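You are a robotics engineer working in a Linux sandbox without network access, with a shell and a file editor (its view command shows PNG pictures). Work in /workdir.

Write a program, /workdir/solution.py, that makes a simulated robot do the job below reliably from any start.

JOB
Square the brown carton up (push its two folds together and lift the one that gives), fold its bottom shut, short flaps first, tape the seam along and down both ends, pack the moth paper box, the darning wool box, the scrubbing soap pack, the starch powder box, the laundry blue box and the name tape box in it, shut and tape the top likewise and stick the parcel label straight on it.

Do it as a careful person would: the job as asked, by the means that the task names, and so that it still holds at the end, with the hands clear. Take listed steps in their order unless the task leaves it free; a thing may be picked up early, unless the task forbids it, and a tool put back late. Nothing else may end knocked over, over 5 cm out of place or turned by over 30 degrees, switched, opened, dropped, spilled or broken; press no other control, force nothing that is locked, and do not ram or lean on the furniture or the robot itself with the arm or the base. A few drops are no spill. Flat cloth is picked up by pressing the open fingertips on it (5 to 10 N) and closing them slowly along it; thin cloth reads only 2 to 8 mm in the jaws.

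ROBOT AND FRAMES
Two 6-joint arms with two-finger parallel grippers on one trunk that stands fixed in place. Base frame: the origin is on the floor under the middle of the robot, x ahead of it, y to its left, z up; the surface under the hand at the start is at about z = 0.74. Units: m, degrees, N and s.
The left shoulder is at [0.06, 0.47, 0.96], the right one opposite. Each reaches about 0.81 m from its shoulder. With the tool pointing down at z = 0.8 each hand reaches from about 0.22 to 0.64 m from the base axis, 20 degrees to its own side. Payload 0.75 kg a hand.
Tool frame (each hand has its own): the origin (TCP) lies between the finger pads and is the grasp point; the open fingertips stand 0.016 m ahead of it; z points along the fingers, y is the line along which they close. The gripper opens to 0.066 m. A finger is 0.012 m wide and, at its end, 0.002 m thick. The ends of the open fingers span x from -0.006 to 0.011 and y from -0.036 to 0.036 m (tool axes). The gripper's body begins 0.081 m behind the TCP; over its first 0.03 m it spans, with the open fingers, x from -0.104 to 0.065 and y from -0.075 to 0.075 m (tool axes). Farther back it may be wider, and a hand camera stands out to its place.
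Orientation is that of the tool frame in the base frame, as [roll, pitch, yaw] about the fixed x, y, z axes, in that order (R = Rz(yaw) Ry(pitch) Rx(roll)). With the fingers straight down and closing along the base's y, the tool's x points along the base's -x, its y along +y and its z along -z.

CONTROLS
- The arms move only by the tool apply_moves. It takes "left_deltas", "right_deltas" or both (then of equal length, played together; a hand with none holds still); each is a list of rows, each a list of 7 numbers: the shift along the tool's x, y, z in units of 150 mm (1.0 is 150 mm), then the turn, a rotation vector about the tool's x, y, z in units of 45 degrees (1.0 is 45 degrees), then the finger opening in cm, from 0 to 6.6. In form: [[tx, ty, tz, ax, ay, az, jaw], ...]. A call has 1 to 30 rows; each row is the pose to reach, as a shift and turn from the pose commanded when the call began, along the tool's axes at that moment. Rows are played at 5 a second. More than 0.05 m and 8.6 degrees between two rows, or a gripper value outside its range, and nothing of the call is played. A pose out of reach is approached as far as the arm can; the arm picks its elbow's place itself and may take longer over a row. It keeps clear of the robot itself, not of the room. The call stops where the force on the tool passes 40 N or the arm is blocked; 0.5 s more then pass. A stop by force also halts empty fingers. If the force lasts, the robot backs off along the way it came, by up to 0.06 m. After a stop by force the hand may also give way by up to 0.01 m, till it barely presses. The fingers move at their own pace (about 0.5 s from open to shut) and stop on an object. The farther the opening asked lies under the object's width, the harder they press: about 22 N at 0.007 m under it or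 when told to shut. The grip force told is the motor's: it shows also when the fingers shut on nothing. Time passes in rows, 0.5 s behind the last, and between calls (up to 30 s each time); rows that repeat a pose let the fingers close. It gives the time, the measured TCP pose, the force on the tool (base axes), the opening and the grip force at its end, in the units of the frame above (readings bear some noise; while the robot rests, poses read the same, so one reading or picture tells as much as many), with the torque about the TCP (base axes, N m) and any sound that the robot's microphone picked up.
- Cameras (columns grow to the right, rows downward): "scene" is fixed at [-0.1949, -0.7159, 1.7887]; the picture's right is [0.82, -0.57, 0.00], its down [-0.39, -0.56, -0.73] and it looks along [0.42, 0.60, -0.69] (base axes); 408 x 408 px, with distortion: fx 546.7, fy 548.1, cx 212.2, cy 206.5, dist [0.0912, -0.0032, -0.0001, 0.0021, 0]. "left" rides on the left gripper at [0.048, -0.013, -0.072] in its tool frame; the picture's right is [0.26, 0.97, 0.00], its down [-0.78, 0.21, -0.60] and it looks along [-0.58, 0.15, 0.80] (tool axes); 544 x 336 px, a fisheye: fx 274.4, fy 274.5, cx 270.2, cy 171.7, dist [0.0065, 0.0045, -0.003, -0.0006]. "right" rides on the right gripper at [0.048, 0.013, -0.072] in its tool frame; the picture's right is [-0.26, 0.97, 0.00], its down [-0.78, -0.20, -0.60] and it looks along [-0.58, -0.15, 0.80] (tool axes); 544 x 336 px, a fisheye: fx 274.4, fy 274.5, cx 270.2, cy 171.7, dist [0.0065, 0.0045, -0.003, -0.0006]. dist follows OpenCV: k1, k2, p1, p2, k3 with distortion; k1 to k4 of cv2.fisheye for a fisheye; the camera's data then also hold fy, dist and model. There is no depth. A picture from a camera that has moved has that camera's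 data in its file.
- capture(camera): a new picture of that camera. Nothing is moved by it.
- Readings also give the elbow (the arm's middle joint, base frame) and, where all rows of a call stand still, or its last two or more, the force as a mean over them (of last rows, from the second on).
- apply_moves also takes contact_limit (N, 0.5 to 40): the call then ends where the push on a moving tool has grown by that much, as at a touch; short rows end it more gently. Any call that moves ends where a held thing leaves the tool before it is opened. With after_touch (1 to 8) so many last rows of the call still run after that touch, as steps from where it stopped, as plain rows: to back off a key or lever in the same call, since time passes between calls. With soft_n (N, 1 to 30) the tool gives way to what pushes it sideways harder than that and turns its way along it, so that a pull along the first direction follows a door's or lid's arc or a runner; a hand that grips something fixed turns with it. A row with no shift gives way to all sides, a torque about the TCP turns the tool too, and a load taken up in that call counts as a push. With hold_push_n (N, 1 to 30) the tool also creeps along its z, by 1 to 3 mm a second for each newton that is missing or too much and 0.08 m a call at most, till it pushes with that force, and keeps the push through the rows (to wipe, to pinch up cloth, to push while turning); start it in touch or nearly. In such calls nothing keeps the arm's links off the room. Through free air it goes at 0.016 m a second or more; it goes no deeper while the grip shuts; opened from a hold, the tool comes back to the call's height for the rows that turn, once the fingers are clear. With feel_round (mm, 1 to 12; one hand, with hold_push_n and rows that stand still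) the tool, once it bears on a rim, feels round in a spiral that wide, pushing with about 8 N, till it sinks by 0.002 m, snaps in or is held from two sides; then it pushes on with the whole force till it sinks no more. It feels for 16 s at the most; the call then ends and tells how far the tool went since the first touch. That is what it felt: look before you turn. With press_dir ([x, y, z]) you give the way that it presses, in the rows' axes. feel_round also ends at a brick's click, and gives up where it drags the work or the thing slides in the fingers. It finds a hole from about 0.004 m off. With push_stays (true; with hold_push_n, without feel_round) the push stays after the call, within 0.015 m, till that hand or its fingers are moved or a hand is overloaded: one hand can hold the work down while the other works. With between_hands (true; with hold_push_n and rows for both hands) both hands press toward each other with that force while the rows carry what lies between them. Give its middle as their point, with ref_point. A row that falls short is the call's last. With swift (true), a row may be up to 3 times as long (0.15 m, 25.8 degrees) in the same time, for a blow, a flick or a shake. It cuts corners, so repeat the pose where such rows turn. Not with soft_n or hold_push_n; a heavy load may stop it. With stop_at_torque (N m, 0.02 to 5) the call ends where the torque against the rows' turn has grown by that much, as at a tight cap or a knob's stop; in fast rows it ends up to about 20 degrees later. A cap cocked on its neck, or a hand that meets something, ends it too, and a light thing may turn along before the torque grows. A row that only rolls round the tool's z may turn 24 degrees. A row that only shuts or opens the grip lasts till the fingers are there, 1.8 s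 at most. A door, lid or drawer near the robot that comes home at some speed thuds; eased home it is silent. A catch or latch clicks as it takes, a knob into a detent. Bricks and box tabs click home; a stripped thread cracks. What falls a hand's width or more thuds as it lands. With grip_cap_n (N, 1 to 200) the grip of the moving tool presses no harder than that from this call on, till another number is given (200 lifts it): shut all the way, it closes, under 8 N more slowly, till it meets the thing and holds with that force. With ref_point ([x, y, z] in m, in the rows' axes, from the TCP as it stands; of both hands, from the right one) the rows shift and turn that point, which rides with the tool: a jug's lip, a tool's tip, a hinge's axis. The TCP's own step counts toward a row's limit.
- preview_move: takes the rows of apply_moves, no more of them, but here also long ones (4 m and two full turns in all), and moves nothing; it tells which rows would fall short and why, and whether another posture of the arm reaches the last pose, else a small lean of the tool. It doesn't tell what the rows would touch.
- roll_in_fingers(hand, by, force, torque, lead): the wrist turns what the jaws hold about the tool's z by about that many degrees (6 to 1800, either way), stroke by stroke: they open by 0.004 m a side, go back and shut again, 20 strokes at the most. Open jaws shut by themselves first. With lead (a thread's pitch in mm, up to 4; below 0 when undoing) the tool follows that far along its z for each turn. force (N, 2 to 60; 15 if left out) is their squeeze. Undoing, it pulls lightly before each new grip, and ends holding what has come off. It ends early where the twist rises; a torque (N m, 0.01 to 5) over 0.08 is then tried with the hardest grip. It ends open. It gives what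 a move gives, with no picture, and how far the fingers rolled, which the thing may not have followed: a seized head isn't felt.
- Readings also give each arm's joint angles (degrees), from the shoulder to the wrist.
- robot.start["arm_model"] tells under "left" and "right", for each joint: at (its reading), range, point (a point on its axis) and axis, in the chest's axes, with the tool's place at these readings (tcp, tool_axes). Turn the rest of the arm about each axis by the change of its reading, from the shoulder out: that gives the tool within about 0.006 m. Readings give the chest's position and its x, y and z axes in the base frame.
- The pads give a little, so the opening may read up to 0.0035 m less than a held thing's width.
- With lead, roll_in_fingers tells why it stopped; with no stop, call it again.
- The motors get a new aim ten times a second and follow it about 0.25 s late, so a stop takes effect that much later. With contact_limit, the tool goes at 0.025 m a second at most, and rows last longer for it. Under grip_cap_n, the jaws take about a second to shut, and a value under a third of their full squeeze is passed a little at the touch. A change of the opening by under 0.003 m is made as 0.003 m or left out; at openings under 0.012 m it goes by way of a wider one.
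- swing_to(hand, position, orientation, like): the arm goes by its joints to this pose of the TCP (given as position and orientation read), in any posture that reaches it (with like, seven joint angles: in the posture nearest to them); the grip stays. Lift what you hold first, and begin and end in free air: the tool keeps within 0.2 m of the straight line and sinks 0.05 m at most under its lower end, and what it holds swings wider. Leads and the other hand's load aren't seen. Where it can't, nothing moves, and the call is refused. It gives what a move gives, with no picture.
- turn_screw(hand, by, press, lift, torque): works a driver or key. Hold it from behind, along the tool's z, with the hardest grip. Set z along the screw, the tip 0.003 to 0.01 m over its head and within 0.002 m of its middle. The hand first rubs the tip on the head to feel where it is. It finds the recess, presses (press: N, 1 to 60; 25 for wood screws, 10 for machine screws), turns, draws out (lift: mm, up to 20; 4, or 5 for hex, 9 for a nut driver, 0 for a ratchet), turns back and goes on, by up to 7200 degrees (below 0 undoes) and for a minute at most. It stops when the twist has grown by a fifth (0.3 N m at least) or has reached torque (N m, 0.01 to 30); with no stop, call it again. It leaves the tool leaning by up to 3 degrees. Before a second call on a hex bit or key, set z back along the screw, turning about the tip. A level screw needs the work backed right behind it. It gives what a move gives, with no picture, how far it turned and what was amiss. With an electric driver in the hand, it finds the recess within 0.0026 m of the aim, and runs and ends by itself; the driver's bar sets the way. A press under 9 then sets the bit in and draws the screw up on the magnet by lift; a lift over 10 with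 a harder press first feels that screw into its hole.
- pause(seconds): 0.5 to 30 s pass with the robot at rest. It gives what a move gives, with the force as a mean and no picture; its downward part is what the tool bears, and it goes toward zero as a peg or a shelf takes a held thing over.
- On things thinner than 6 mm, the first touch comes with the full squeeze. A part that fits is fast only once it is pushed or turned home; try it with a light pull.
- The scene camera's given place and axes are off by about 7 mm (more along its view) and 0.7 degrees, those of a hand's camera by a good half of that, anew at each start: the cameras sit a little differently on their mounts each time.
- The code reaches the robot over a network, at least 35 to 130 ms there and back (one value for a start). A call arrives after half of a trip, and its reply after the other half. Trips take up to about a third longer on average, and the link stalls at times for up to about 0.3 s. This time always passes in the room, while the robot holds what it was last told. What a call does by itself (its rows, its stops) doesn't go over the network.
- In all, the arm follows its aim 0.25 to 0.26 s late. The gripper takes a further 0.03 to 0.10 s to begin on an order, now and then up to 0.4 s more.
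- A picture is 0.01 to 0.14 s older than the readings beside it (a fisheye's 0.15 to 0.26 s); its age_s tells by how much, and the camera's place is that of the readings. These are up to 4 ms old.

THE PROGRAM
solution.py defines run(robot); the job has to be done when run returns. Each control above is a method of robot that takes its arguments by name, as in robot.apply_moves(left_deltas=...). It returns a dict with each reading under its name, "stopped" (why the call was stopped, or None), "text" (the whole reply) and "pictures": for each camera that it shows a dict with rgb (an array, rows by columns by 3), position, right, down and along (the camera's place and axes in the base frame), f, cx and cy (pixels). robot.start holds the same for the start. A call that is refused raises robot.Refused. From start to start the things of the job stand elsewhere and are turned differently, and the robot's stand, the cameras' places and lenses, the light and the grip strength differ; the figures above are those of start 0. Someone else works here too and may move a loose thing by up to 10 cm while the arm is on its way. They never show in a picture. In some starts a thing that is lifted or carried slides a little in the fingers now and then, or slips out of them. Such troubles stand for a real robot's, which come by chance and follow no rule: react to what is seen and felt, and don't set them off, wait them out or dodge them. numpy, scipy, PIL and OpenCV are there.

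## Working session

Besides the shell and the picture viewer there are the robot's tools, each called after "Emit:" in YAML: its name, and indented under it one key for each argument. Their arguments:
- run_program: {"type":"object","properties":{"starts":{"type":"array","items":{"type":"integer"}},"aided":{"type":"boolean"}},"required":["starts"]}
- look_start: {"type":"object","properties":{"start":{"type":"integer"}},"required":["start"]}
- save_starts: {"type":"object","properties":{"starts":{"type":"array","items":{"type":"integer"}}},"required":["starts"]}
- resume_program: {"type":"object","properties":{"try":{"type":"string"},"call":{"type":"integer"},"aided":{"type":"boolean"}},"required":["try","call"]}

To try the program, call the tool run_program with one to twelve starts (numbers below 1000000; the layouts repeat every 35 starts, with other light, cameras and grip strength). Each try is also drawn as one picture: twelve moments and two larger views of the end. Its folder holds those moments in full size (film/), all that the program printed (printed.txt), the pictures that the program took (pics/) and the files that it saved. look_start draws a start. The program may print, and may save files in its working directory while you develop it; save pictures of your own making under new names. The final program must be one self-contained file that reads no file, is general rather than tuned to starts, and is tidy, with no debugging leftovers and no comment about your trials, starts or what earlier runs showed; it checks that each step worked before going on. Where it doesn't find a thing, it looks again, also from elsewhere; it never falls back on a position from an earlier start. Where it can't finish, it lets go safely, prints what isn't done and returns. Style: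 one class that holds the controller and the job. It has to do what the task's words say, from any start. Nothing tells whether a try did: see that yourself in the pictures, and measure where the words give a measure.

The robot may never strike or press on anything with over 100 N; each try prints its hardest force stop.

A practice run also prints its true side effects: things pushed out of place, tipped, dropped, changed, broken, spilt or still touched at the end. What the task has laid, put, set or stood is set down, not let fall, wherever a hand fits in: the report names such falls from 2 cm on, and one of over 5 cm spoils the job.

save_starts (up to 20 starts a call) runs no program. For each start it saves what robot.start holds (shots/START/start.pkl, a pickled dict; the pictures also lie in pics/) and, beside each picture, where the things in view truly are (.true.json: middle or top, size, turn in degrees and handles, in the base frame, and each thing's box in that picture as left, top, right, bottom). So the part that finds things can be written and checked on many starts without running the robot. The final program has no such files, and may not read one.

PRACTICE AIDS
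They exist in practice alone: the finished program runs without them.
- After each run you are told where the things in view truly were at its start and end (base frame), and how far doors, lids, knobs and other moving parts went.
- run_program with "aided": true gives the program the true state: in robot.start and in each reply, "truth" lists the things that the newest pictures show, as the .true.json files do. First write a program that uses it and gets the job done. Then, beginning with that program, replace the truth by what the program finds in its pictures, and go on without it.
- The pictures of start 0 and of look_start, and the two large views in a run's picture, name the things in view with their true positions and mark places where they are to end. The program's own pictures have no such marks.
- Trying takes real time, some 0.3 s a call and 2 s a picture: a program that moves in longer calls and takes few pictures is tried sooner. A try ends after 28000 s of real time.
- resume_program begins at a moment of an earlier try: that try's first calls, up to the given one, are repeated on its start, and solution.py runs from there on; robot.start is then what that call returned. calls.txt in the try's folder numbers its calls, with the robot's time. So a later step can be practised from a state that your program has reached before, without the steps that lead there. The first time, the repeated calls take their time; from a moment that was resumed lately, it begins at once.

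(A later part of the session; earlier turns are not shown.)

```bash
cd /workdir; cat > tmp/a.py <<'E'
import pickle, numpy as np, cv2, json
for i in range(35):
    T={}
    for c in ['scene','left','right']:
        for t in json.load(open(f'shots/{i}/pics/000_{c}.true.json'))['things']:
            T[t['name']]=t
    for n in ['red tape gun','brown carton']:
        if n in T: print(i,T[n])
for i in [1,9,17,6]:
    T={}
    for c in ['scene','left','right']:
        for t in json.load(open(f'shots/{i}/pics/000_{c}.true.json'))['things']:
            T[t['name']]=t
    if i==9:
      for n in T: print(T[n])
im=cv2.imread('runs/003_start6/pics/000_scene.png')
cv2.imwrite('tmp/v.png',cv2.resize(im,None,fx=3,fy=3,interpolation=cv2.INTER_CUBIC))
ims=[cv2.imread(f'shots/{i}/pics/000_right.png') for i in range(12)]
cv2.imwrite('tmp/m.png',np.vstack([np.hstack(ims[r*3:r*3+3]) for r in range(4)]))
E
python3 tmp/a.py
```

```text
2 {'name': 'brown carton', 'centre': [0.408, 0.157, 0.742], 'size': [0.24, 0.101, 0.004], 'yaw': -92.0, 'tilt': 0, 'foot_top_z': [0.74, 0.743]}
3 {'name': 'brown carton', 'centre': [0.45, 0.185, 0.742], 'size': [0.24, 0.101, 0.004], 'yaw': -90.0, 'tilt': 0, 'foot_top_z': [0.74, 0.743]}
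4 {'name': 'brown carton', 'centre': [0.313, 0.02, 0.742], 'size': [0.24, 0.101, 0.004], 'yaw': -87.0, 'tilt': 0, 'foot_top_z': [0.74, 0.743]}
5 {'name': 'brown carton', 'centre': [0.403, 0.074, 0.742], 'size': [0.24, 0.101, 0.004], 'yaw': -79.0, 'tilt': 0, 'foot_top_z': [0.74, 0.743]}
6 {'name': 'red tape gun', 'centre': [0.407, -0.241, 0.769], 'size': [0.307, 0.125, 0.058], 'yaw': 22.0, 'tilt': 0, 'foot_top_z': [0.74, 0.798], 'handles': [[0.327, -0.292, 0.769]], 'box': [26, 127, 188, 299]}
6 {'name': 'brown carton', 'centre': [0.397, 0.138, 0.742], 'size': [0.24, 0.101, 0.004], 'yaw': -87.0, 'tilt': 0, 'foot_top_z': [0.74, 0.743]}
7 {'name': 'brown carton', 'centre': [0.345, 0.06, 0.742], 'size': [0.24, 0.101, 0.004], 'yaw': -83.0, 'tilt': 0, 'foot_top_z': [0.74, 0.743]}
8 {'name': 'brown carton', 'centre': [0.417, 0.153, 0.742], 'size': [0.24, 0.101, 0.004], 'yaw': -87.0, 'tilt': 0, 'foot_top_z': [0.74, 0.743]}
9 {'name': 'brown carton', 'centre': [0.4, 0.035, 0.742], 'size': [0.24, 0.101, 0.004], 'yaw': -90.0, 'tilt': 0, 'foot_top_z': [0.74, 0.743]}
10 {'name': 'brown carton', 'centre': [0.435, 0.083, 0.742], 'size': [0.24, 0.101, 0.004], 'yaw': -88.0, 'tilt': 0, 'foot_top_z': [0.74, 0.743]}
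11 {'name': 'brown carton', 'centre': [0.383, 0.097, 0.742], 'size': [0.24, 0.101, 0.004], 'yaw': -84.0, 'tilt': 0, 'foot_top_z': [0.74, 0.743]}
13 {'name': 'brown carton', 'centre': [0.359, 0.002, 0.742], 'size': [0.24, 0.101, 0.004], 'yaw': -80.0, 'tilt': 0, 'foot_top_z': [0.74, 0.743]}
14 {'name': 'brown carton', 'centre': [0.357, 0.019, 0.742], 'size': [0.24, 0.101, 0.004], 'yaw': -83.0, 'tilt': 0, 'foot_top_z': [0.74, 0.743]}
15 {'name': 'red tape gun', 'centre': [0.455, -0.27, 0.769], 'size': [0.307, 0.125, 0.058], 'yaw': -7.0, 'tilt': 0, 'foot_top_z': [0.74, 0.798], 'handles': [[0.36, -0.276, 0.769]], 'box': [89, 31, 212, 218]}
15 {'name': 'brown carton', 'centre': [0.467, 0.098, 0.742], 'size': [0.24, 0.101, 0.004], 'yaw': -93.0, 'tilt': 0, 'foot_top_z': [0.74, 0.743]}
16 {'name': 'brown carton', 'centre': [0.371, 0.072, 0.742], 'size': [0.24, 0.101, 0.004], 'yaw': -75.0, 'tilt': 0, 'foot_top_z': [0.74, 0.743]}
17 {'name': 'brown carton', 'centre': [0.5, 0.035, 0.742], 'size': [0.24, 0.101, 0.004], 'yaw': -90.0, 'tilt': 0, 'foot_top_z': [0.74, 0.743]}
18 {'name': 'brown carton', 'centre': [0.49, 0.053, 0.742], 'size': [0.24, 0.101, 0.004], 'yaw': -90.0, 'tilt': 0, 'foot_top_z': [0.74, 0.743]}
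19 {'name': 'brown carton', 'centre': [0.352, 0.143, 0.742], 'size': [0.24, 0.101, 0.004], 'yaw': -54.0, 'tilt': 0, 'foot_top_z': [0.74, 0.743], 'box': [336, -66, 521, 96]}
20 {'name': 'brown carton', 'centre': [0.425, 0.042, 0.742], 'size': [0.24, 0.101, 0.004], 'yaw': -90.0, 'tilt': 0, 'foot_top_z': [0.74, 0.743]}
21 {'name': 'brown carton', 'centre': [0.403, 0.058, 0.742], 'size': [0.24, 0.101, 0.004], 'yaw': -94.0, 'tilt': 0, 'foot_top_z': [0.74, 0.743]}
22 {'name': 'brown carton', 'centre': [0.393, 0.11, 0.742], 'size': [0.24, 0.101, 0.004], 'yaw': -84.0, 'tilt': 0, 'foot_top_z': [0.74, 0.743]}
23 {'name': 'brown carton', 'centre': [0.426, 0.079, 0.742], 'size': [0.24, 0.101, 0.004], 'yaw': -92.0, 'tilt': 0, 'foot_top_z': [0.74, 0.743]}
24 {'name': 'red tape gun', 'centre': [0.424, -0.197, 0.769], 'size': [0.307, 0.125, 0.058], 'yaw': 4.0, 'tilt': 0, 'foot_top_z': [0.74, 0.798], 'handles': [[0.332, -0.221, 0.769]], 'box': [81, 98, 219, 293]}
24 {'name': 'brown carton', 'centre': [0.4, 0.185, 0.742], 'size': [0.24, 0.101, 0.004], 'yaw': -90.0, 'tilt': 0, 'foot_top_z': [0.74, 0.743]}
25 {'name': 'brown carton', 'centre': [0.45, 0.085, 0.742], 'size': [0.24, 0.101, 0.004], 'yaw': -90.0, 'tilt': 0, 'foot_top_z': [0.74, 0.743]}
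26 {'name': 'brown carton', 'centre': [0.45, 0.135, 0.742], 'size': [0.24, 0.101, 0.004], 'yaw': -90.0, 'tilt': 0, 'foot_top_z': [0.74, 0.743]}
27 {'name': 'brown carton', 'centre': [0.414, 0.128, 0.742], 'size': [0.24, 0.101, 0.004], 'yaw': -65.0, 'tilt': 0, 'foot_top_z': [0.74, 0.743]}
28 {'name': 'brown carton', 'centre': [0.401, 0.133, 0.742], 'size': [0.24, 0.101, 0.004], 'yaw': -67.0, 'tilt': 0, 'foot_top_z': [0.74, 0.743]}
29 {'name': 'brown carton', 'centre': [0.432, 0.115, 0.742], 'size': [0.24, 0.101, 0.004], 'yaw': -74.0, 'tilt': 0, 'foot_top_z': [0.74, 0.743]}
30 {'name': 'brown carton', 'centre': [0.45, 0.085, 0.742], 'size': [0.24, 0.101, 0.004], 'yaw': -90.0, 'tilt': 0, 'foot_top_z': [0.74, 0.743]}
31 {'name': 'brown carton', 'centre': [0.4, 0.185, 0.742], 'size': [0.24, 0.101, 0.004], 'yaw': -90.0, 'tilt': 0, 'foot_top_z': [0.74, 0.743]}
32 {'name': 'red tape gun', 'centre': [0.444, -0.195, 0.769], 'size': [0.307, 0.125, 0.058], 'yaw': 5.0, 'tilt': 0, 'foot_top_z': [0.74, 0.798], 'handles': [[0.353, -0.221, 0.769]], 'box': [67, 140, 209, 309]}
32 {'name': 'brown carton', 'centre': [0.4, 0.257, 0.742], 'size': [0.24, 0.101, 0.004], 'yaw': -72.0, 'tilt': 0, 'foot_top_z': [0.74, 0.743]}
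34 {'name': 'brown carton', 'centre': [0.45, -0.015, 0.742], 'size': [0.24, 0.101, 0.004], 'yaw': -90.0, 'tilt': 0, 'foot_top_z': [0.74, 0.743]}
{'name': 'brown carton', 'centre': [0.4, 0.035, 0.742], 'size': [0.24, 0.101, 0.004], 'yaw': -90.0, 'tilt': 0, 'foot_top_z': [0.74, 0.743]}
{'name': 'moth paper box', 'centre': [0.501, 0.25, 0.752], 'size': [0.09, 0.054, 0.024], 'yaw': -38.0, 'tilt': 0, 'foot_top_z': [0.74, 0.764], 'box': [468, 96, 506, 126]}
{'name': 'brown carton inside', 'top': [0.355, 0.035, 0.828], 'size': [0.228, 0.158], 'yaw': -90.0}
{'name': 'darning wool box', 'centre': [0.369, 0.333, 0.755], 'size': [0.088, 0.05, 0.03], 'yaw': 17.0, 'tilt': 0, 'foot_top_z': [0.74, 0.77], 'box': [494, 11, 545, 92]}
{'name': 'scrubbing soap pack', 'centre': [0.305, 0.24, 0.757], 'size': [0.085, 0.052, 0.034], 'yaw': 4.0, 'tilt': 0, 'foot_top_z': [0.74, 0.774], 'box': [444, -30, 516, 61]}
{'name': 'starch powder box', 'centre': [0.617, 0.366, 0.759], 'size': [0.08, 0.05, 0.038], 'yaw': -98.0, 'tilt': 0, 'foot_top_z': [0.74, 0.778]}
{'name': 'laundry blue box', 'centre': [0.295, 0.431, 0.755], 'size': [0.075, 0.048, 0.03], 'yaw': -122.0, 'tilt': 0, 'foot_top_z': [0.74, 0.77], 'box': [518, -28, 565, 39]}
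{'name': 'name tape box', 'centre': [0.41, 0.212, 0.753], 'size': [0.07, 0.042, 0.026], 'yaw': -96.0, 'tilt': 0, 'foot_top_z': [0.74, 0.766], 'box': [441, 60, 493, 106]}
{'name': 'parcel label', 'centre': [0.46, -0.505, 0.815], 'size': [0.076, 0.114, 0.0], 'yaw': -90.0, 'tilt': 0, 'foot_top_z': [0.814, 0.816], 'box': [62, 190, 87, 210]}
{'name': 'brown carton back bottom flap', 'centre': [0.306, -0.135, 0.752], 'handles': [[0.271, -0.174, 0.752]], 'moves': 'turns', 'axis': [0.0, -1.0, 0.0], 'pivot': [0.349, -0.135, 0.752], 'now': 0.0, 'shut_open': [90.0, 0.0], 'box': [146, 11, 325, 116]}
{'name': 'brown carton right bottom flap', 'centre': [0.31, -0.17, 0.745], 'handles': [[0.275, -0.143, 0.744]], 'moves': 'turns', 'axis': [0.0, 1.0, -0.03], 'pivot': [0.353, -0.17, 0.745], 'now': -0.0, 'shut_open': [90.0, 0.0]}
{'name': 'brown carton front bottom flap', 'centre': [0.306, 0.035, 0.742], 'handles': [[0.271, 0.074, 0.742]], 'moves': 'turns', 'axis': [0.0, 1.0, 0.0], 'pivot': [0.349, 0.035, 0.742], 'now': 0.0, 'shut_open': [90.0, 0.0], 'box': [263, -26, 441, 81]}
{'name': 'brown carton back wall', 'centre': [0.4, -0.135, 0.752], 'moves': 'turns', 'axis': [-1.0, 0.0, 0.0], 'pivot': [0.4, -0.255, 0.75], 'now': 178.0, 'shut_open': [90.0, 0.0], 'box': [170, 70, 340, 167]}
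{'name': 'brown carton left bottom flap', 'centre': [0.31, 0.07, 0.749], 'handles': [[0.275, 0.043, 0.75]], 'moves': 'turns', 'axis': [0.0, -1.0, 0.03], 'pivot': [0.353, 0.07, 0.749], 'now': 0.0, 'shut_open': [90.0, 0.0], 'box': [311, -23, 442, 83]}
{'name': 'brown carton left wall', 'centre': [0.4, 0.07, 0.749], 'moves': 'turns', 'axis': [-1.0, 0.0, 0.0], 'pivot': [0.4, -0.015, 0.75], 'now': 2.0, 'shut_open': [90.0, 0.0], 'box': [324, 38, 444, 136]}
{'name': 'brown carton back top flap', 'centre': [0.494, -0.135, 0.752], 'handles': [[0.529, -0.135, 0.752]], 'moves': 'turns', 'axis': [0.0, 1.0, 0.0], 'pivot': [0.451, -0.135, 0.752], 'now': 0.0, 'shut_open': [90.0, 0.0], 'box': [200, 134, 344, 203]}
```

View /workdir/tmp/m.png

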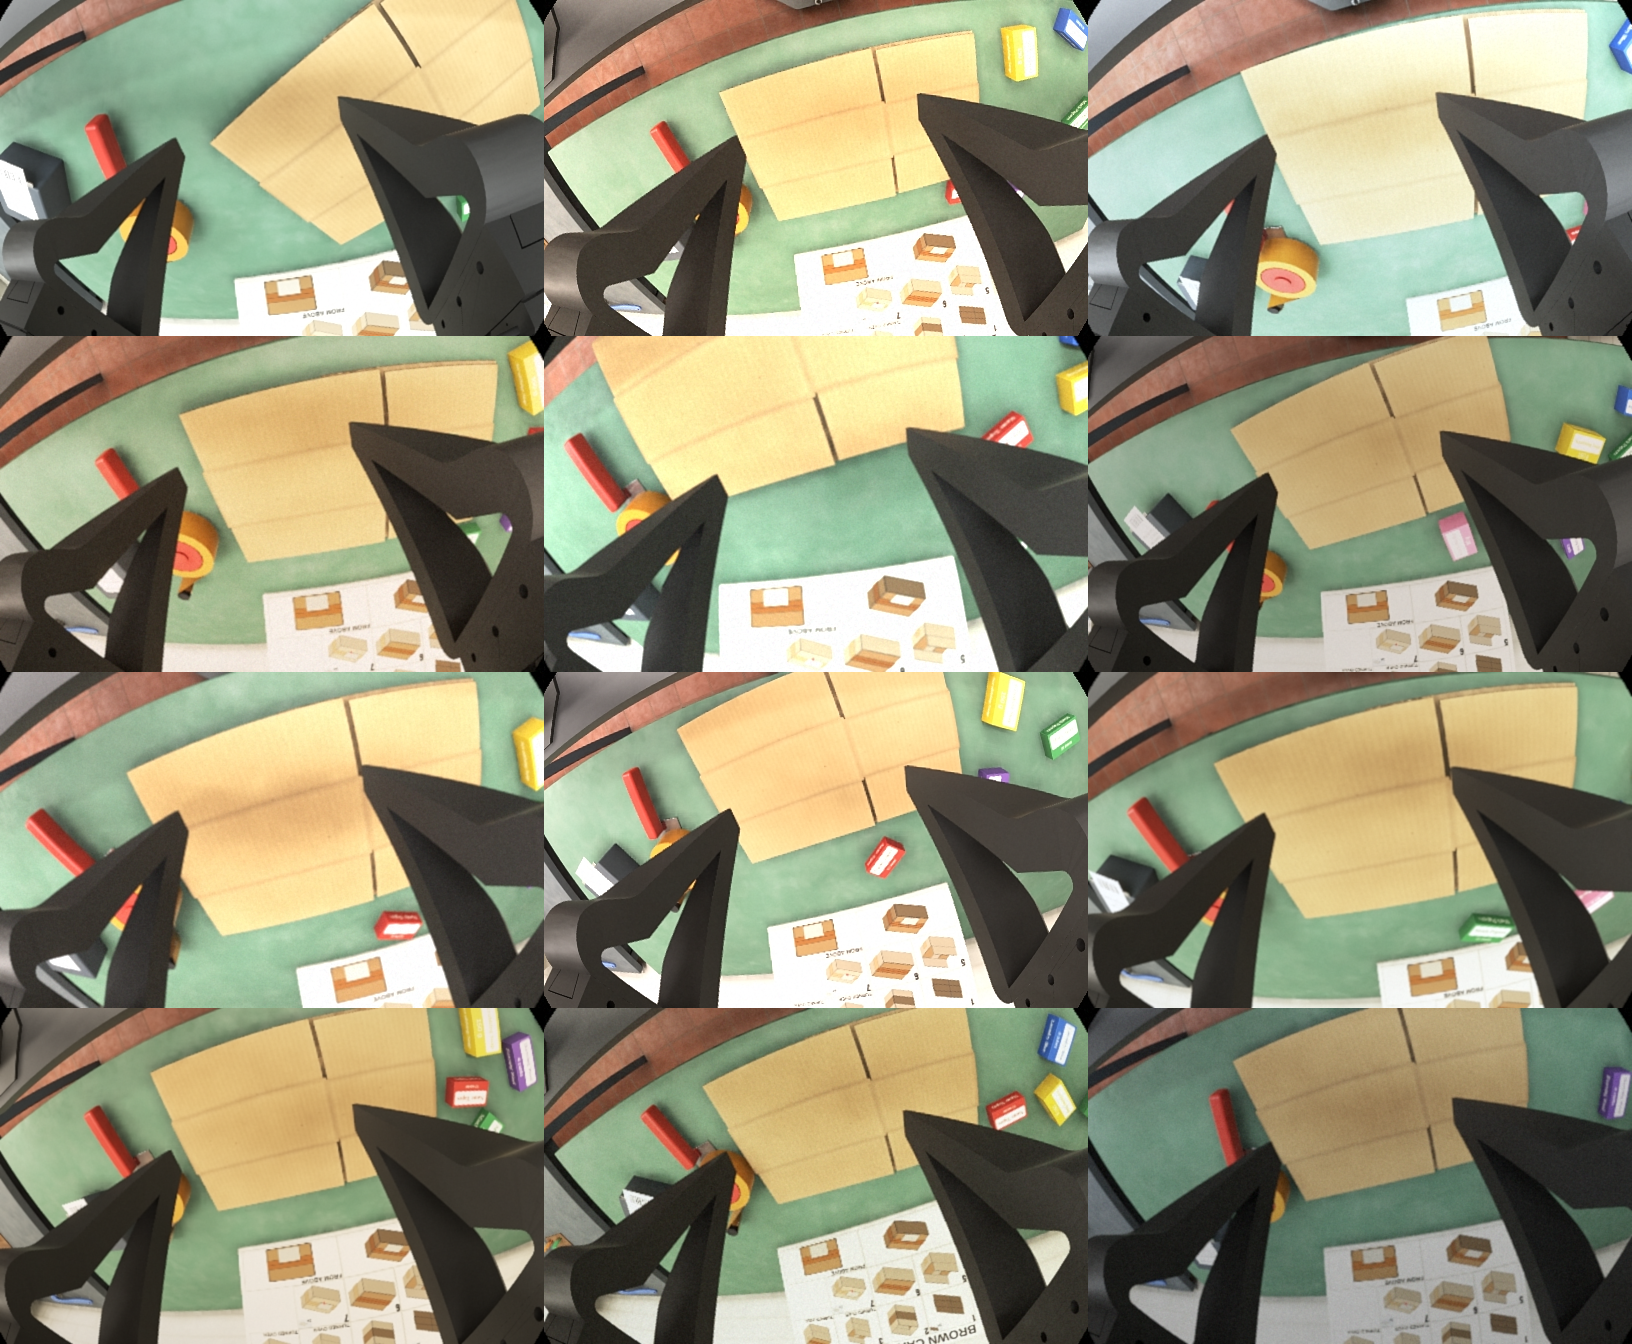

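```bash
mkdir -p /workdir/dev && cd /workdir && cat > solution.py <<'E'
import numpy as np, os, sys
from scipy.spatial.transform import Rotation as Rot
def frame(z, y):
    z=np.array(z,float); z/=np.linalg.norm(z); y=np.array(y,float); y-=z*(y@z); y/=np.linalg.norm(y)
    return np.column_stack([np.cross(y,z),y,z])
def rpy(R): return [float(v) for v in Rot.from_matrix(R).as_euler('xyz',degrees=True)]
def run(robot):
    print(os.getcwd(), os.listdir('.'))
    print([a for a in dir(robot) if not a.startswith('_')])
    print(robot.start.keys())
    r=robot.apply_moves(right_deltas=[[0,0,-0.2,0,0,0,6.6],[0,0,-0.4,0,0,0,6.6]])
    print(r['text']); print(r.keys(), r['pictures'].keys())
    r=robot.preview_move(right_deltas=[[0,0,-0.2,0,0,0,6.6],[0,0,-4,0,0,0,6.6]])
    print(r)
    def go(p,z,y,hand='right'):
        try:
            r=robot.swing_to(hand=hand,position=p,orientation=rpy(frame(z,y)))
            print(p,rpy(frame(z,y)));print(r['text'])
            r=robot.capture(camera=hand)
        except robot.Refused as e: print('REF',e)
    go([0.55,-0.08,1.0],[0.6,0,-1],[0,1,0])
    go([0.60,-0.0,0.98],[0.6,0.3,-1],[0,1,0])
    go([0.60,-0.1,0.9],[0.5,0.3,-1],[0,1,0])
    go([0.40,-0.33,0.9],[0,0,-1],[0,1,0])
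    go([0.50,-0.33,0.86],[0,0,-1],[0,1,0])
    go([0.52,-0.42,0.86],[0,0.3,-1],[0,1,0])
    go([0.40,-0.5,0.92],[0,0,-1],[0,1,0])
    r=robot.capture(camera='scene'); print(r['text'], r.keys())
    print(r.get('truth'))
E
```

```text
(no output)
```

Emit:
run_program:
  starts: [9]
  aided: true

```text
start 9: the program ran to its end; ended at 10 s after 16 calls; force stops 0; side effects: none; picture: runs/004_start9/film.png
truly, at the start (base frame, m): brown carton middle [0.4, 0.035, 0.742], turned -90.0 degrees; moth paper box middle [0.501, 0.25, 0.752], turned -38.0 degrees; brown carton inside top [0.355, 0.035, 0.828], turned -90.0 degrees; darning wool box middle [0.369, 0.333, 0.755], turned 17.0 degrees; scrubbing soap pack middle [0.305, 0.24, 0.757], turned 4.0 degrees; starch powder box middle [0.617, 0.366, 0.759], turned -98.0 degrees; laundry blue box middle [0.295, 0.431, 0.755], turned -122.0 degrees; name tape box middle [0.41, 0.212, 0.753], turned -96.0 degrees; parcel label middle [0.46, -0.505, 0.815], turned -90.0 degrees; brown carton back bottom flap middle [0.306, -0.135, 0.752], turned to 0.0 degrees (shut 90.0, open 0.0); brown carton right bottom flap middle [0.31, -0.17, 0.745], turned to -0.0 degrees (shut 90.0, open 0.0); brown carton front bottom flap middle [0.306, 0.035, 0.742], turned to 0.0 degrees (shut 90.0, open 0.0); brown carton back wall middle [0.4, -0.135, 0.752], turned to 178.0 degrees (shut 90.0, open 0.0); brown carton left bottom flap middle [0.31, 0.07, 0.749], turned to 0.0 degrees (shut 90.0, open 0.0); brown carton left wall middle [0.4, 0.07, 0.749], turned to 2.0 degrees (shut 90.0, open 0.0); brown carton back top flap middle [0.494, -0.135, 0.752], turned to 0.0 degrees (shut 90.0, open 0.0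)
truly, at the end (base frame, m): brown carton middle [0.4, 0.035, 0.742], turned -90.0 degrees; moth paper box middle [0.501, 0.25, 0.752], turned -38.0 degrees; brown carton inside top [0.355, 0.035, 0.828], turned -90.0 degrees; darning wool box middle [0.369, 0.333, 0.755], turned 17.0 degrees; scrubbing soap pack middle [0.305, 0.24, 0.757], turned 4.0 degrees; starch powder box middle [0.617, 0.366, 0.759], turned -98.0 degrees; laundry blue box middle [0.295, 0.431, 0.755], turned -122.0 degrees; name tape box middle [0.41, 0.212, 0.753], turned -96.0 degrees; parcel label middle [0.46, -0.505, 0.815], turned -90.0 degrees; label feeder middle [0.486, -0.505, 0.777], turned -90.0 degrees; red tape gun middle [0.424, -0.347, 0.769], turned 4.0 degrees; brown carton right wall middle [0.4, -0.17, 0.745], turned to 2.0 degrees (shut 90.0, open 0.0); brown carton right bottom flap middle [0.31, -0.17, 0.745], turned to -0.0 degrees (shut 90.0, open 0.0); brown carton back wall middle [0.4, -0.135, 0.752], turned to 178.0 degrees (shut 90.0, open 0.0); brown carton left wall middle [0.4, 0.07, 0.749], turned to 2.0 degrees (shut 90.0, open 0.0); brown carton back bottom flap middle [0.306, -0.135, 0.752], turned to 0.0 degrees (shut 90.0, open 0.0)
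truly, parts that move: brown carton back bottom flap turns from 90 (shut) to 0 (open) degrees: 0 at the start, 0 to 0 on the way, 0 at the end; brown carton right bottom flap turns from 90 (shut) to 0 (open) degrees: -0 at the start, -0 to -0 on the way, -0 at the end; brown carton front bottom flap turns from 90 (shut) to 0 (open) degrees: 0 at the start, 0 to 0 on the way, 0 at the end; brown carton back wall turns from 90 (shut) to 0 (open) degrees: 178 at the start, 178 to 178 on the way, 178 at the end; brown carton left bottom flap turns from 90 (shut) to 0 (open) degrees: 0 at the start, 0 to 0 on the way, 0 at the end; brown carton left wall turns from 90 (shut) to 0 (open) degrees: 2 at the start, 2 to 2 on the way, 2 at the end; brown carton back top flap turns from 90 (shut) to 0 (open) degrees: 0 at the start, 0 to 0 on the way, 0 at the end; brown carton left top flap turns from 90 (shut) to 0 (open) degrees: 0 at the start, 0 to 0 on the way, 0 at the end
04], 'yaw': -90.0, 'tilt': 0, 'foot_top_z': [0.74, 0.743]}, {'name': 'moth paper box', 'centre': [0.501, 0.25, 0.752], 'size': [0.09, 0.054, 0.024], 'yaw': -38.0, 'tilt': 0, 'foot_top_z': [0.74, 0.764]}, {'name': 'brown carton inside', 'top': [0.355, 0.035, 0.828], 'size': [0.228, 0.158], 'yaw': -90.0}, {'name': 'darning wool box', 'centre': [0.369, 0.333, 0.755], 'size': [0.088, 0.05, 0.03], 'yaw': 17.0, 'tilt': 0, 'foot_top_z': [0.74, 0.77]}, {'name': 'scrubbing soap pack', 'centre': [0.305, 0.24, 0.757], 'size': [0.085, 0.052, 0.034], 'yaw': 4.0, 'tilt': 0, 'foot_top_z': [0.74, 0.774]}, {'name': 'starch powder box', 'centre': [0.617, 0.366, 0.759], 'size': [0.08, 0.05, 0.038], 'yaw': -98.0, 'tilt': 0, 'foot_top_z': [0.74, 0.778]}, {'name': 'laundry blue box', 'centre': [0.295, 0.431, 0.755], 'size': [0.075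, 0.048, 0.03], 'yaw': -122.0, 'tilt': 0, 'foot_top_z': [0.74, 0.77]}, {'name': 'name tape box', 'centre': [0.41, 0.212, 0.753], 'size': [0.07, 0.042, 0.026], 'yaw': -96.0, 'tilt': 0, 'foot_top_z': [0.74, 0.766]}, {'name': 'parcel label', 'centre': [0.46, -0.505, 0.815], 'size': [0.076, 0.114, 0.0], 'yaw': -90.0, 'tilt': 0, 'foot_top_z': [0.814, 0.816]}, {'name': 'label feeder', 'centre': [0.486, -0.505, 0.777], 'size': [0.12, 0.118, 0.075], 'yaw': -90.0, 'tilt': 0, 'foot_top_z': [0.74, 0.815]}, {'name': 'red tape gun', 'centre': [0.424, -0.347, 0.769], 'size': [0.307, 0.125, 0.058], 'yaw': 4.0, 'tilt': 0, 'foot_top_z': [0.74, 0.798], 'handles': [[0.332, -0.371, 0.769]]}, {'name': 'brown carton right wall', 'centre': [0.4, -0.17, 0.745], 'moves': 'turns', 'axis': [-1.0, 0.0, 0.0], 'pivot': [0.4, -0.085, 0.743], 'now': 2.0, 'shut_open': [90.0, 0.0]}, {'name': 'brown carton right bottom flap', 'centre': [0.31, -0.17, 0.745], 'handles': [[0.275, -0.143, 0.744]], 'moves': 'turns', 'axis': [0.0, 1.0, -0.03], 'pivot': [0.353, -0.17, 0.745], 'now': -0.0, 'shut_open': [90.0, 0.0]}, {'name': 'brown carton back wall', 'centre': [0.4, -0.135, 0.752], 'moves': 'turns', 'axis': [-1.0, 0.0, 0.0], 'pivot': [0.4, -0.255, 0.75], 'now': 178.0, 'shut_open': [90.0, 0.0]}, {'name': 'brown carton left wall', 'centre': [0.4, 0.07, 0.749], 'moves': 'turns', 'axis': [-1.0, 0.0, 0.0], 'pivot': [0.4, -0.015, 0.75], 'now': 2.0, 'shut_open': [90.0, 0.0]}, {'name': 'brown carton back bottom flap', 'centre': [0.306, -0.135, 0.752], 'handles': [[0.271, -0.174, 0.752]], 'moves': 'turns', 'axis': [0.0, -1.0, 0.0], 'pivot': [0.349, -0.135, 0.752], 'now': 0.0, 'shut_open': [90.0, 0.0]}]
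```

```bash
cd /workdir; ls -R runs/004_start9; cut -c1-400 runs/004_start9/printed.txt | head -70; cat runs/004_start9/calls.txt | cut -c1-200
```

```text
runs/004_start9:
calls.txt
film
film.png
pics
printed.txt
solution.py

runs/004_start9/film:
00_0s.png
01_0s.png
02_6s.png
03_6s.png
04_6s.png
05_6s.png
06_10s.png
07_10s.png
08_10s.png
09_10s.png
10_10s.png
11_10s.png

runs/004_start9/pics:
000_left.json
000_left.png
000_right.json
000_right.png
000_scene.json
000_scene.png
004_right.json
004_right.png
007_right.json
007_right.png
010_right.json
010_right.png
012_right.json
012_right.png
014_right.json
014_right.png
016_right.json
016_right.png
017_scene.json
017_scene.png
/workdir/runs/004_start9 ['.link', 'solution.py', 'printed.txt', 'pics']
['Refused', 'start']
dict_keys(['stopped', 'text', 'time', 'left_position', 'left_orientation', 'left_wrist_force', 'left_moment', 'left_width', 'left_grip_force', 'left_joint angles', 'left_elbow', 'right_position', 'right_orientation', 'right_wrist_force', 'right_moment', 'right_width', 'right_grip_force', 'right_joint angles', 'right_elbow', 'chest position', 'chest axes', 'truth', 'pictures', 'arm_model'])
time: 1.0
left_position: [0.4168, 0.4037, 0.9797]
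left_orientation: [179.7, -1.2, 179.9]
left_wrist_force: [-0.3, 0.5, 0.5]
left_moment: [-0.02, -0.03, 0.01]
left_width: 0.066
left_grip_force: 0.0
left_joint angles: [10.6, 3.4, 0.0, 101.4, 0.0, 76.5, 10.5]
left_elbow: [0.1361, 0.4559, 1.256]
right_position: [0.2827, -0.0597, 1.1176]
right_orientation: [-179.0, -0.4, -179.6]
right_wrist_force: [-3.8, -4.5, -3.0]
right_moment: [0.02, -0.02, 0.0]
right_width: 0.066
right_grip_force: 0.1
right_joint angles: [61.5, 29.0, 0.0, 36.7, -0.1, 115.4, 61.1]
right_elbow: [0.1538, -0.2961, 1.194]
right joints allow a turn about the tool's z of: [110.0, -230.0]
chest position: [-0.0, 0.0, 0.9598]
chest axes: [[1.0, 0.0, 0.0], [0.0, 1.0, 0.0], [0.0, 0.0, 1.0]]
dict_keys(['stopped', 'text', 'time', 'left_position', 'left_orientation', 'left_wrist_force', 'left_moment', 'left_width', 'left_grip_force', 'left_joint angles', 'left_elbow', 'right_position', 'right_orientation', 'right_wrist_force', 'right_moment', 'right_width', 'right_grip_force', 'right_joint angles', 'right_elbow', "right joints allow a turn about the tool's z of", 'chest position', 'ches
{'stopped': None, 'text': 'right hand would fall short: row 1, 2 (row 1: joint 5 at its end (1 is at the shoulder); short by 0.01 m and 0.0 degrees; no clear posture reaches the last pose from here)', 'right hand would fall short': 'row 1, 2 (row 1: joint 5 at its end (1 is at the shoulder); short by 0.01 m and 0.0 degrees; no clear posture reaches the last pose from here)', 'truth': [{'name': 'br
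[0.55, -0.08, 1.0] [180.0, 30.963756532073518, 180.0]
time: 2.6
left_position: [0.4169, 0.4037, 0.9797]
left_orientation: [179.7, -1.2, 179.9]
left_wrist_force: [-0.3, 0.9, -0.2]
left_moment: [0.04, -0.03, -0.02]
left_width: 0.066
left_grip_force: 0.1
left_joint angles: [10.6, 3.4, 0.0, 101.4, 0.0, 76.5, 10.5]
left_elbow: [0.1361, 0.4559, 1.256]
right_position: [0.5469, -0.0806, 0.987]
right_orientation: [-179.0, 29.3, -179.7]
right_wrist_force: [-5.4, -5.1, -2.2]
right_moment: [0.01, 0.02, -0.05]
right_width: 0.066
right_grip_force: 0.0
right_joint angles: [45.2, 45.1, 0.0, 38.9, -21.6, 76.2, 46.7]
right_elbow: [0.2392, -0.289, 1.1301]
chest position: [-0.0, 0.0, 0.9598]
chest axes: [[1.0, 0.0, 0.0], [0.0, 1.0, 0.0], [0.0, 0.0, 1.0]]
REF it found no way there; nothing moved
[0.6, -0.1, 0.9] [164.9797433334862, 26.565051177077994, 180.0]
time: 4.0
left_position: [0.4169, 0.4037, 0.9797]
left_orientation: [179.7, -1.2, 179.9]
left_wrist_force: [0.5, -0.8, -1.1]
left_moment: [-0.05, -0.04, -0.03]
left_width: 0.066
left_grip_force: 0.1
left_joint angles: [10.6, 3.4, 0.0, 101.4, 0.0, 76.5, 10.5]
left_elbow: [0.1361, 0.4559, 1.256]
right_position: [0.5986, -0.1016, 0.8923]
right_orientation: [165.8, 25.8, 179.8]
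right_wrist_force: [1.3, 0.4, 1.4]
right_moment: [-0.01, 0.08, -0.03]
right_width: 0.066
right_grip_force: 0.1
right_joint angles: [35.1, 47.1, 0.0, 53.3, -3.2, 50.6, 33.4]
right_elbow: [0.2733, -0.32, 1.121]
chest position: [-0.0, 0.0, 0.9598]
chest axes: [[1.0, 0.0, 0.0], [0.0, 1.0, 0.0], [0.0, 0.0, 1.0]]
[0.4, -0.33, 0.9] [180.0, 0.0, 180.0]
time: 6.0
left_position: [0.4169, 0.4037, 0.9798]
left_orientation: [179.7, -1.2, 179.9]
1 1.0 s apply_moves
2 1.0 s preview_move
3 2.6 s swing_to
4 2.7 s capture
5 4.0 s swing_to
6 4.1 s capture
7 6.0 s swing_to
8 6.0 s capture
9 7.2 s swing_to
10 7.2 s capture
11 8.4 s swing_to
12 8.4 s capture
13 9.7 s swing_to
14 9.8 s capture
15 9.9 s capture
```

```bash
cd /workdir; cat > dev/mont.py <<'E'
#!/usr/bin/env python3
"""mont.py out cols scale files..."""
import sys, cv2, numpy as np, os
def mont(out, cols, scale, files):
    ims=[]
    for f in files:
        im=cv2.imread(f)
        im=cv2.resize(im,None,fx=scale,fy=scale,interpolation=cv2.INTER_CUBIC if scale>1 else cv2.INTER_AREA)
        cv2.putText(im,os.path.basename(f)[:-4],(3,14),cv2.FONT_HERSHEY_SIMPLEX,0.5,(0,0,255),2)
        ims.append(im)
    h=max(i.shape[0] for i in ims); w=max(i.shape[1] for i in ims)
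    rows=(len(ims)+cols-1)//cols
    M=np.zeros((rows*h,cols*w,3),np.uint8)
    for k,i in enumerate(ims):
        r,c=divmod(k,cols); M[r*h:r*h+i.shape[0],c*w:c*w+i.shape[1]]=i
    cv2.imwrite(out,M)
if __name__=='__main__':
    mont(sys.argv[1],int(sys.argv[2]),float(sys.argv[3]),sys.argv[4:])
E
chmod +x dev/mont.py; P=runs/004_start9/pics; dev/mont.py tmp/m.png 2 1.5 $P/004_right.png $P/007_right.png $P/010_right.png $P/012_right.png $P/014_right.png $P/016_right.png
```

```text
(no output)
```

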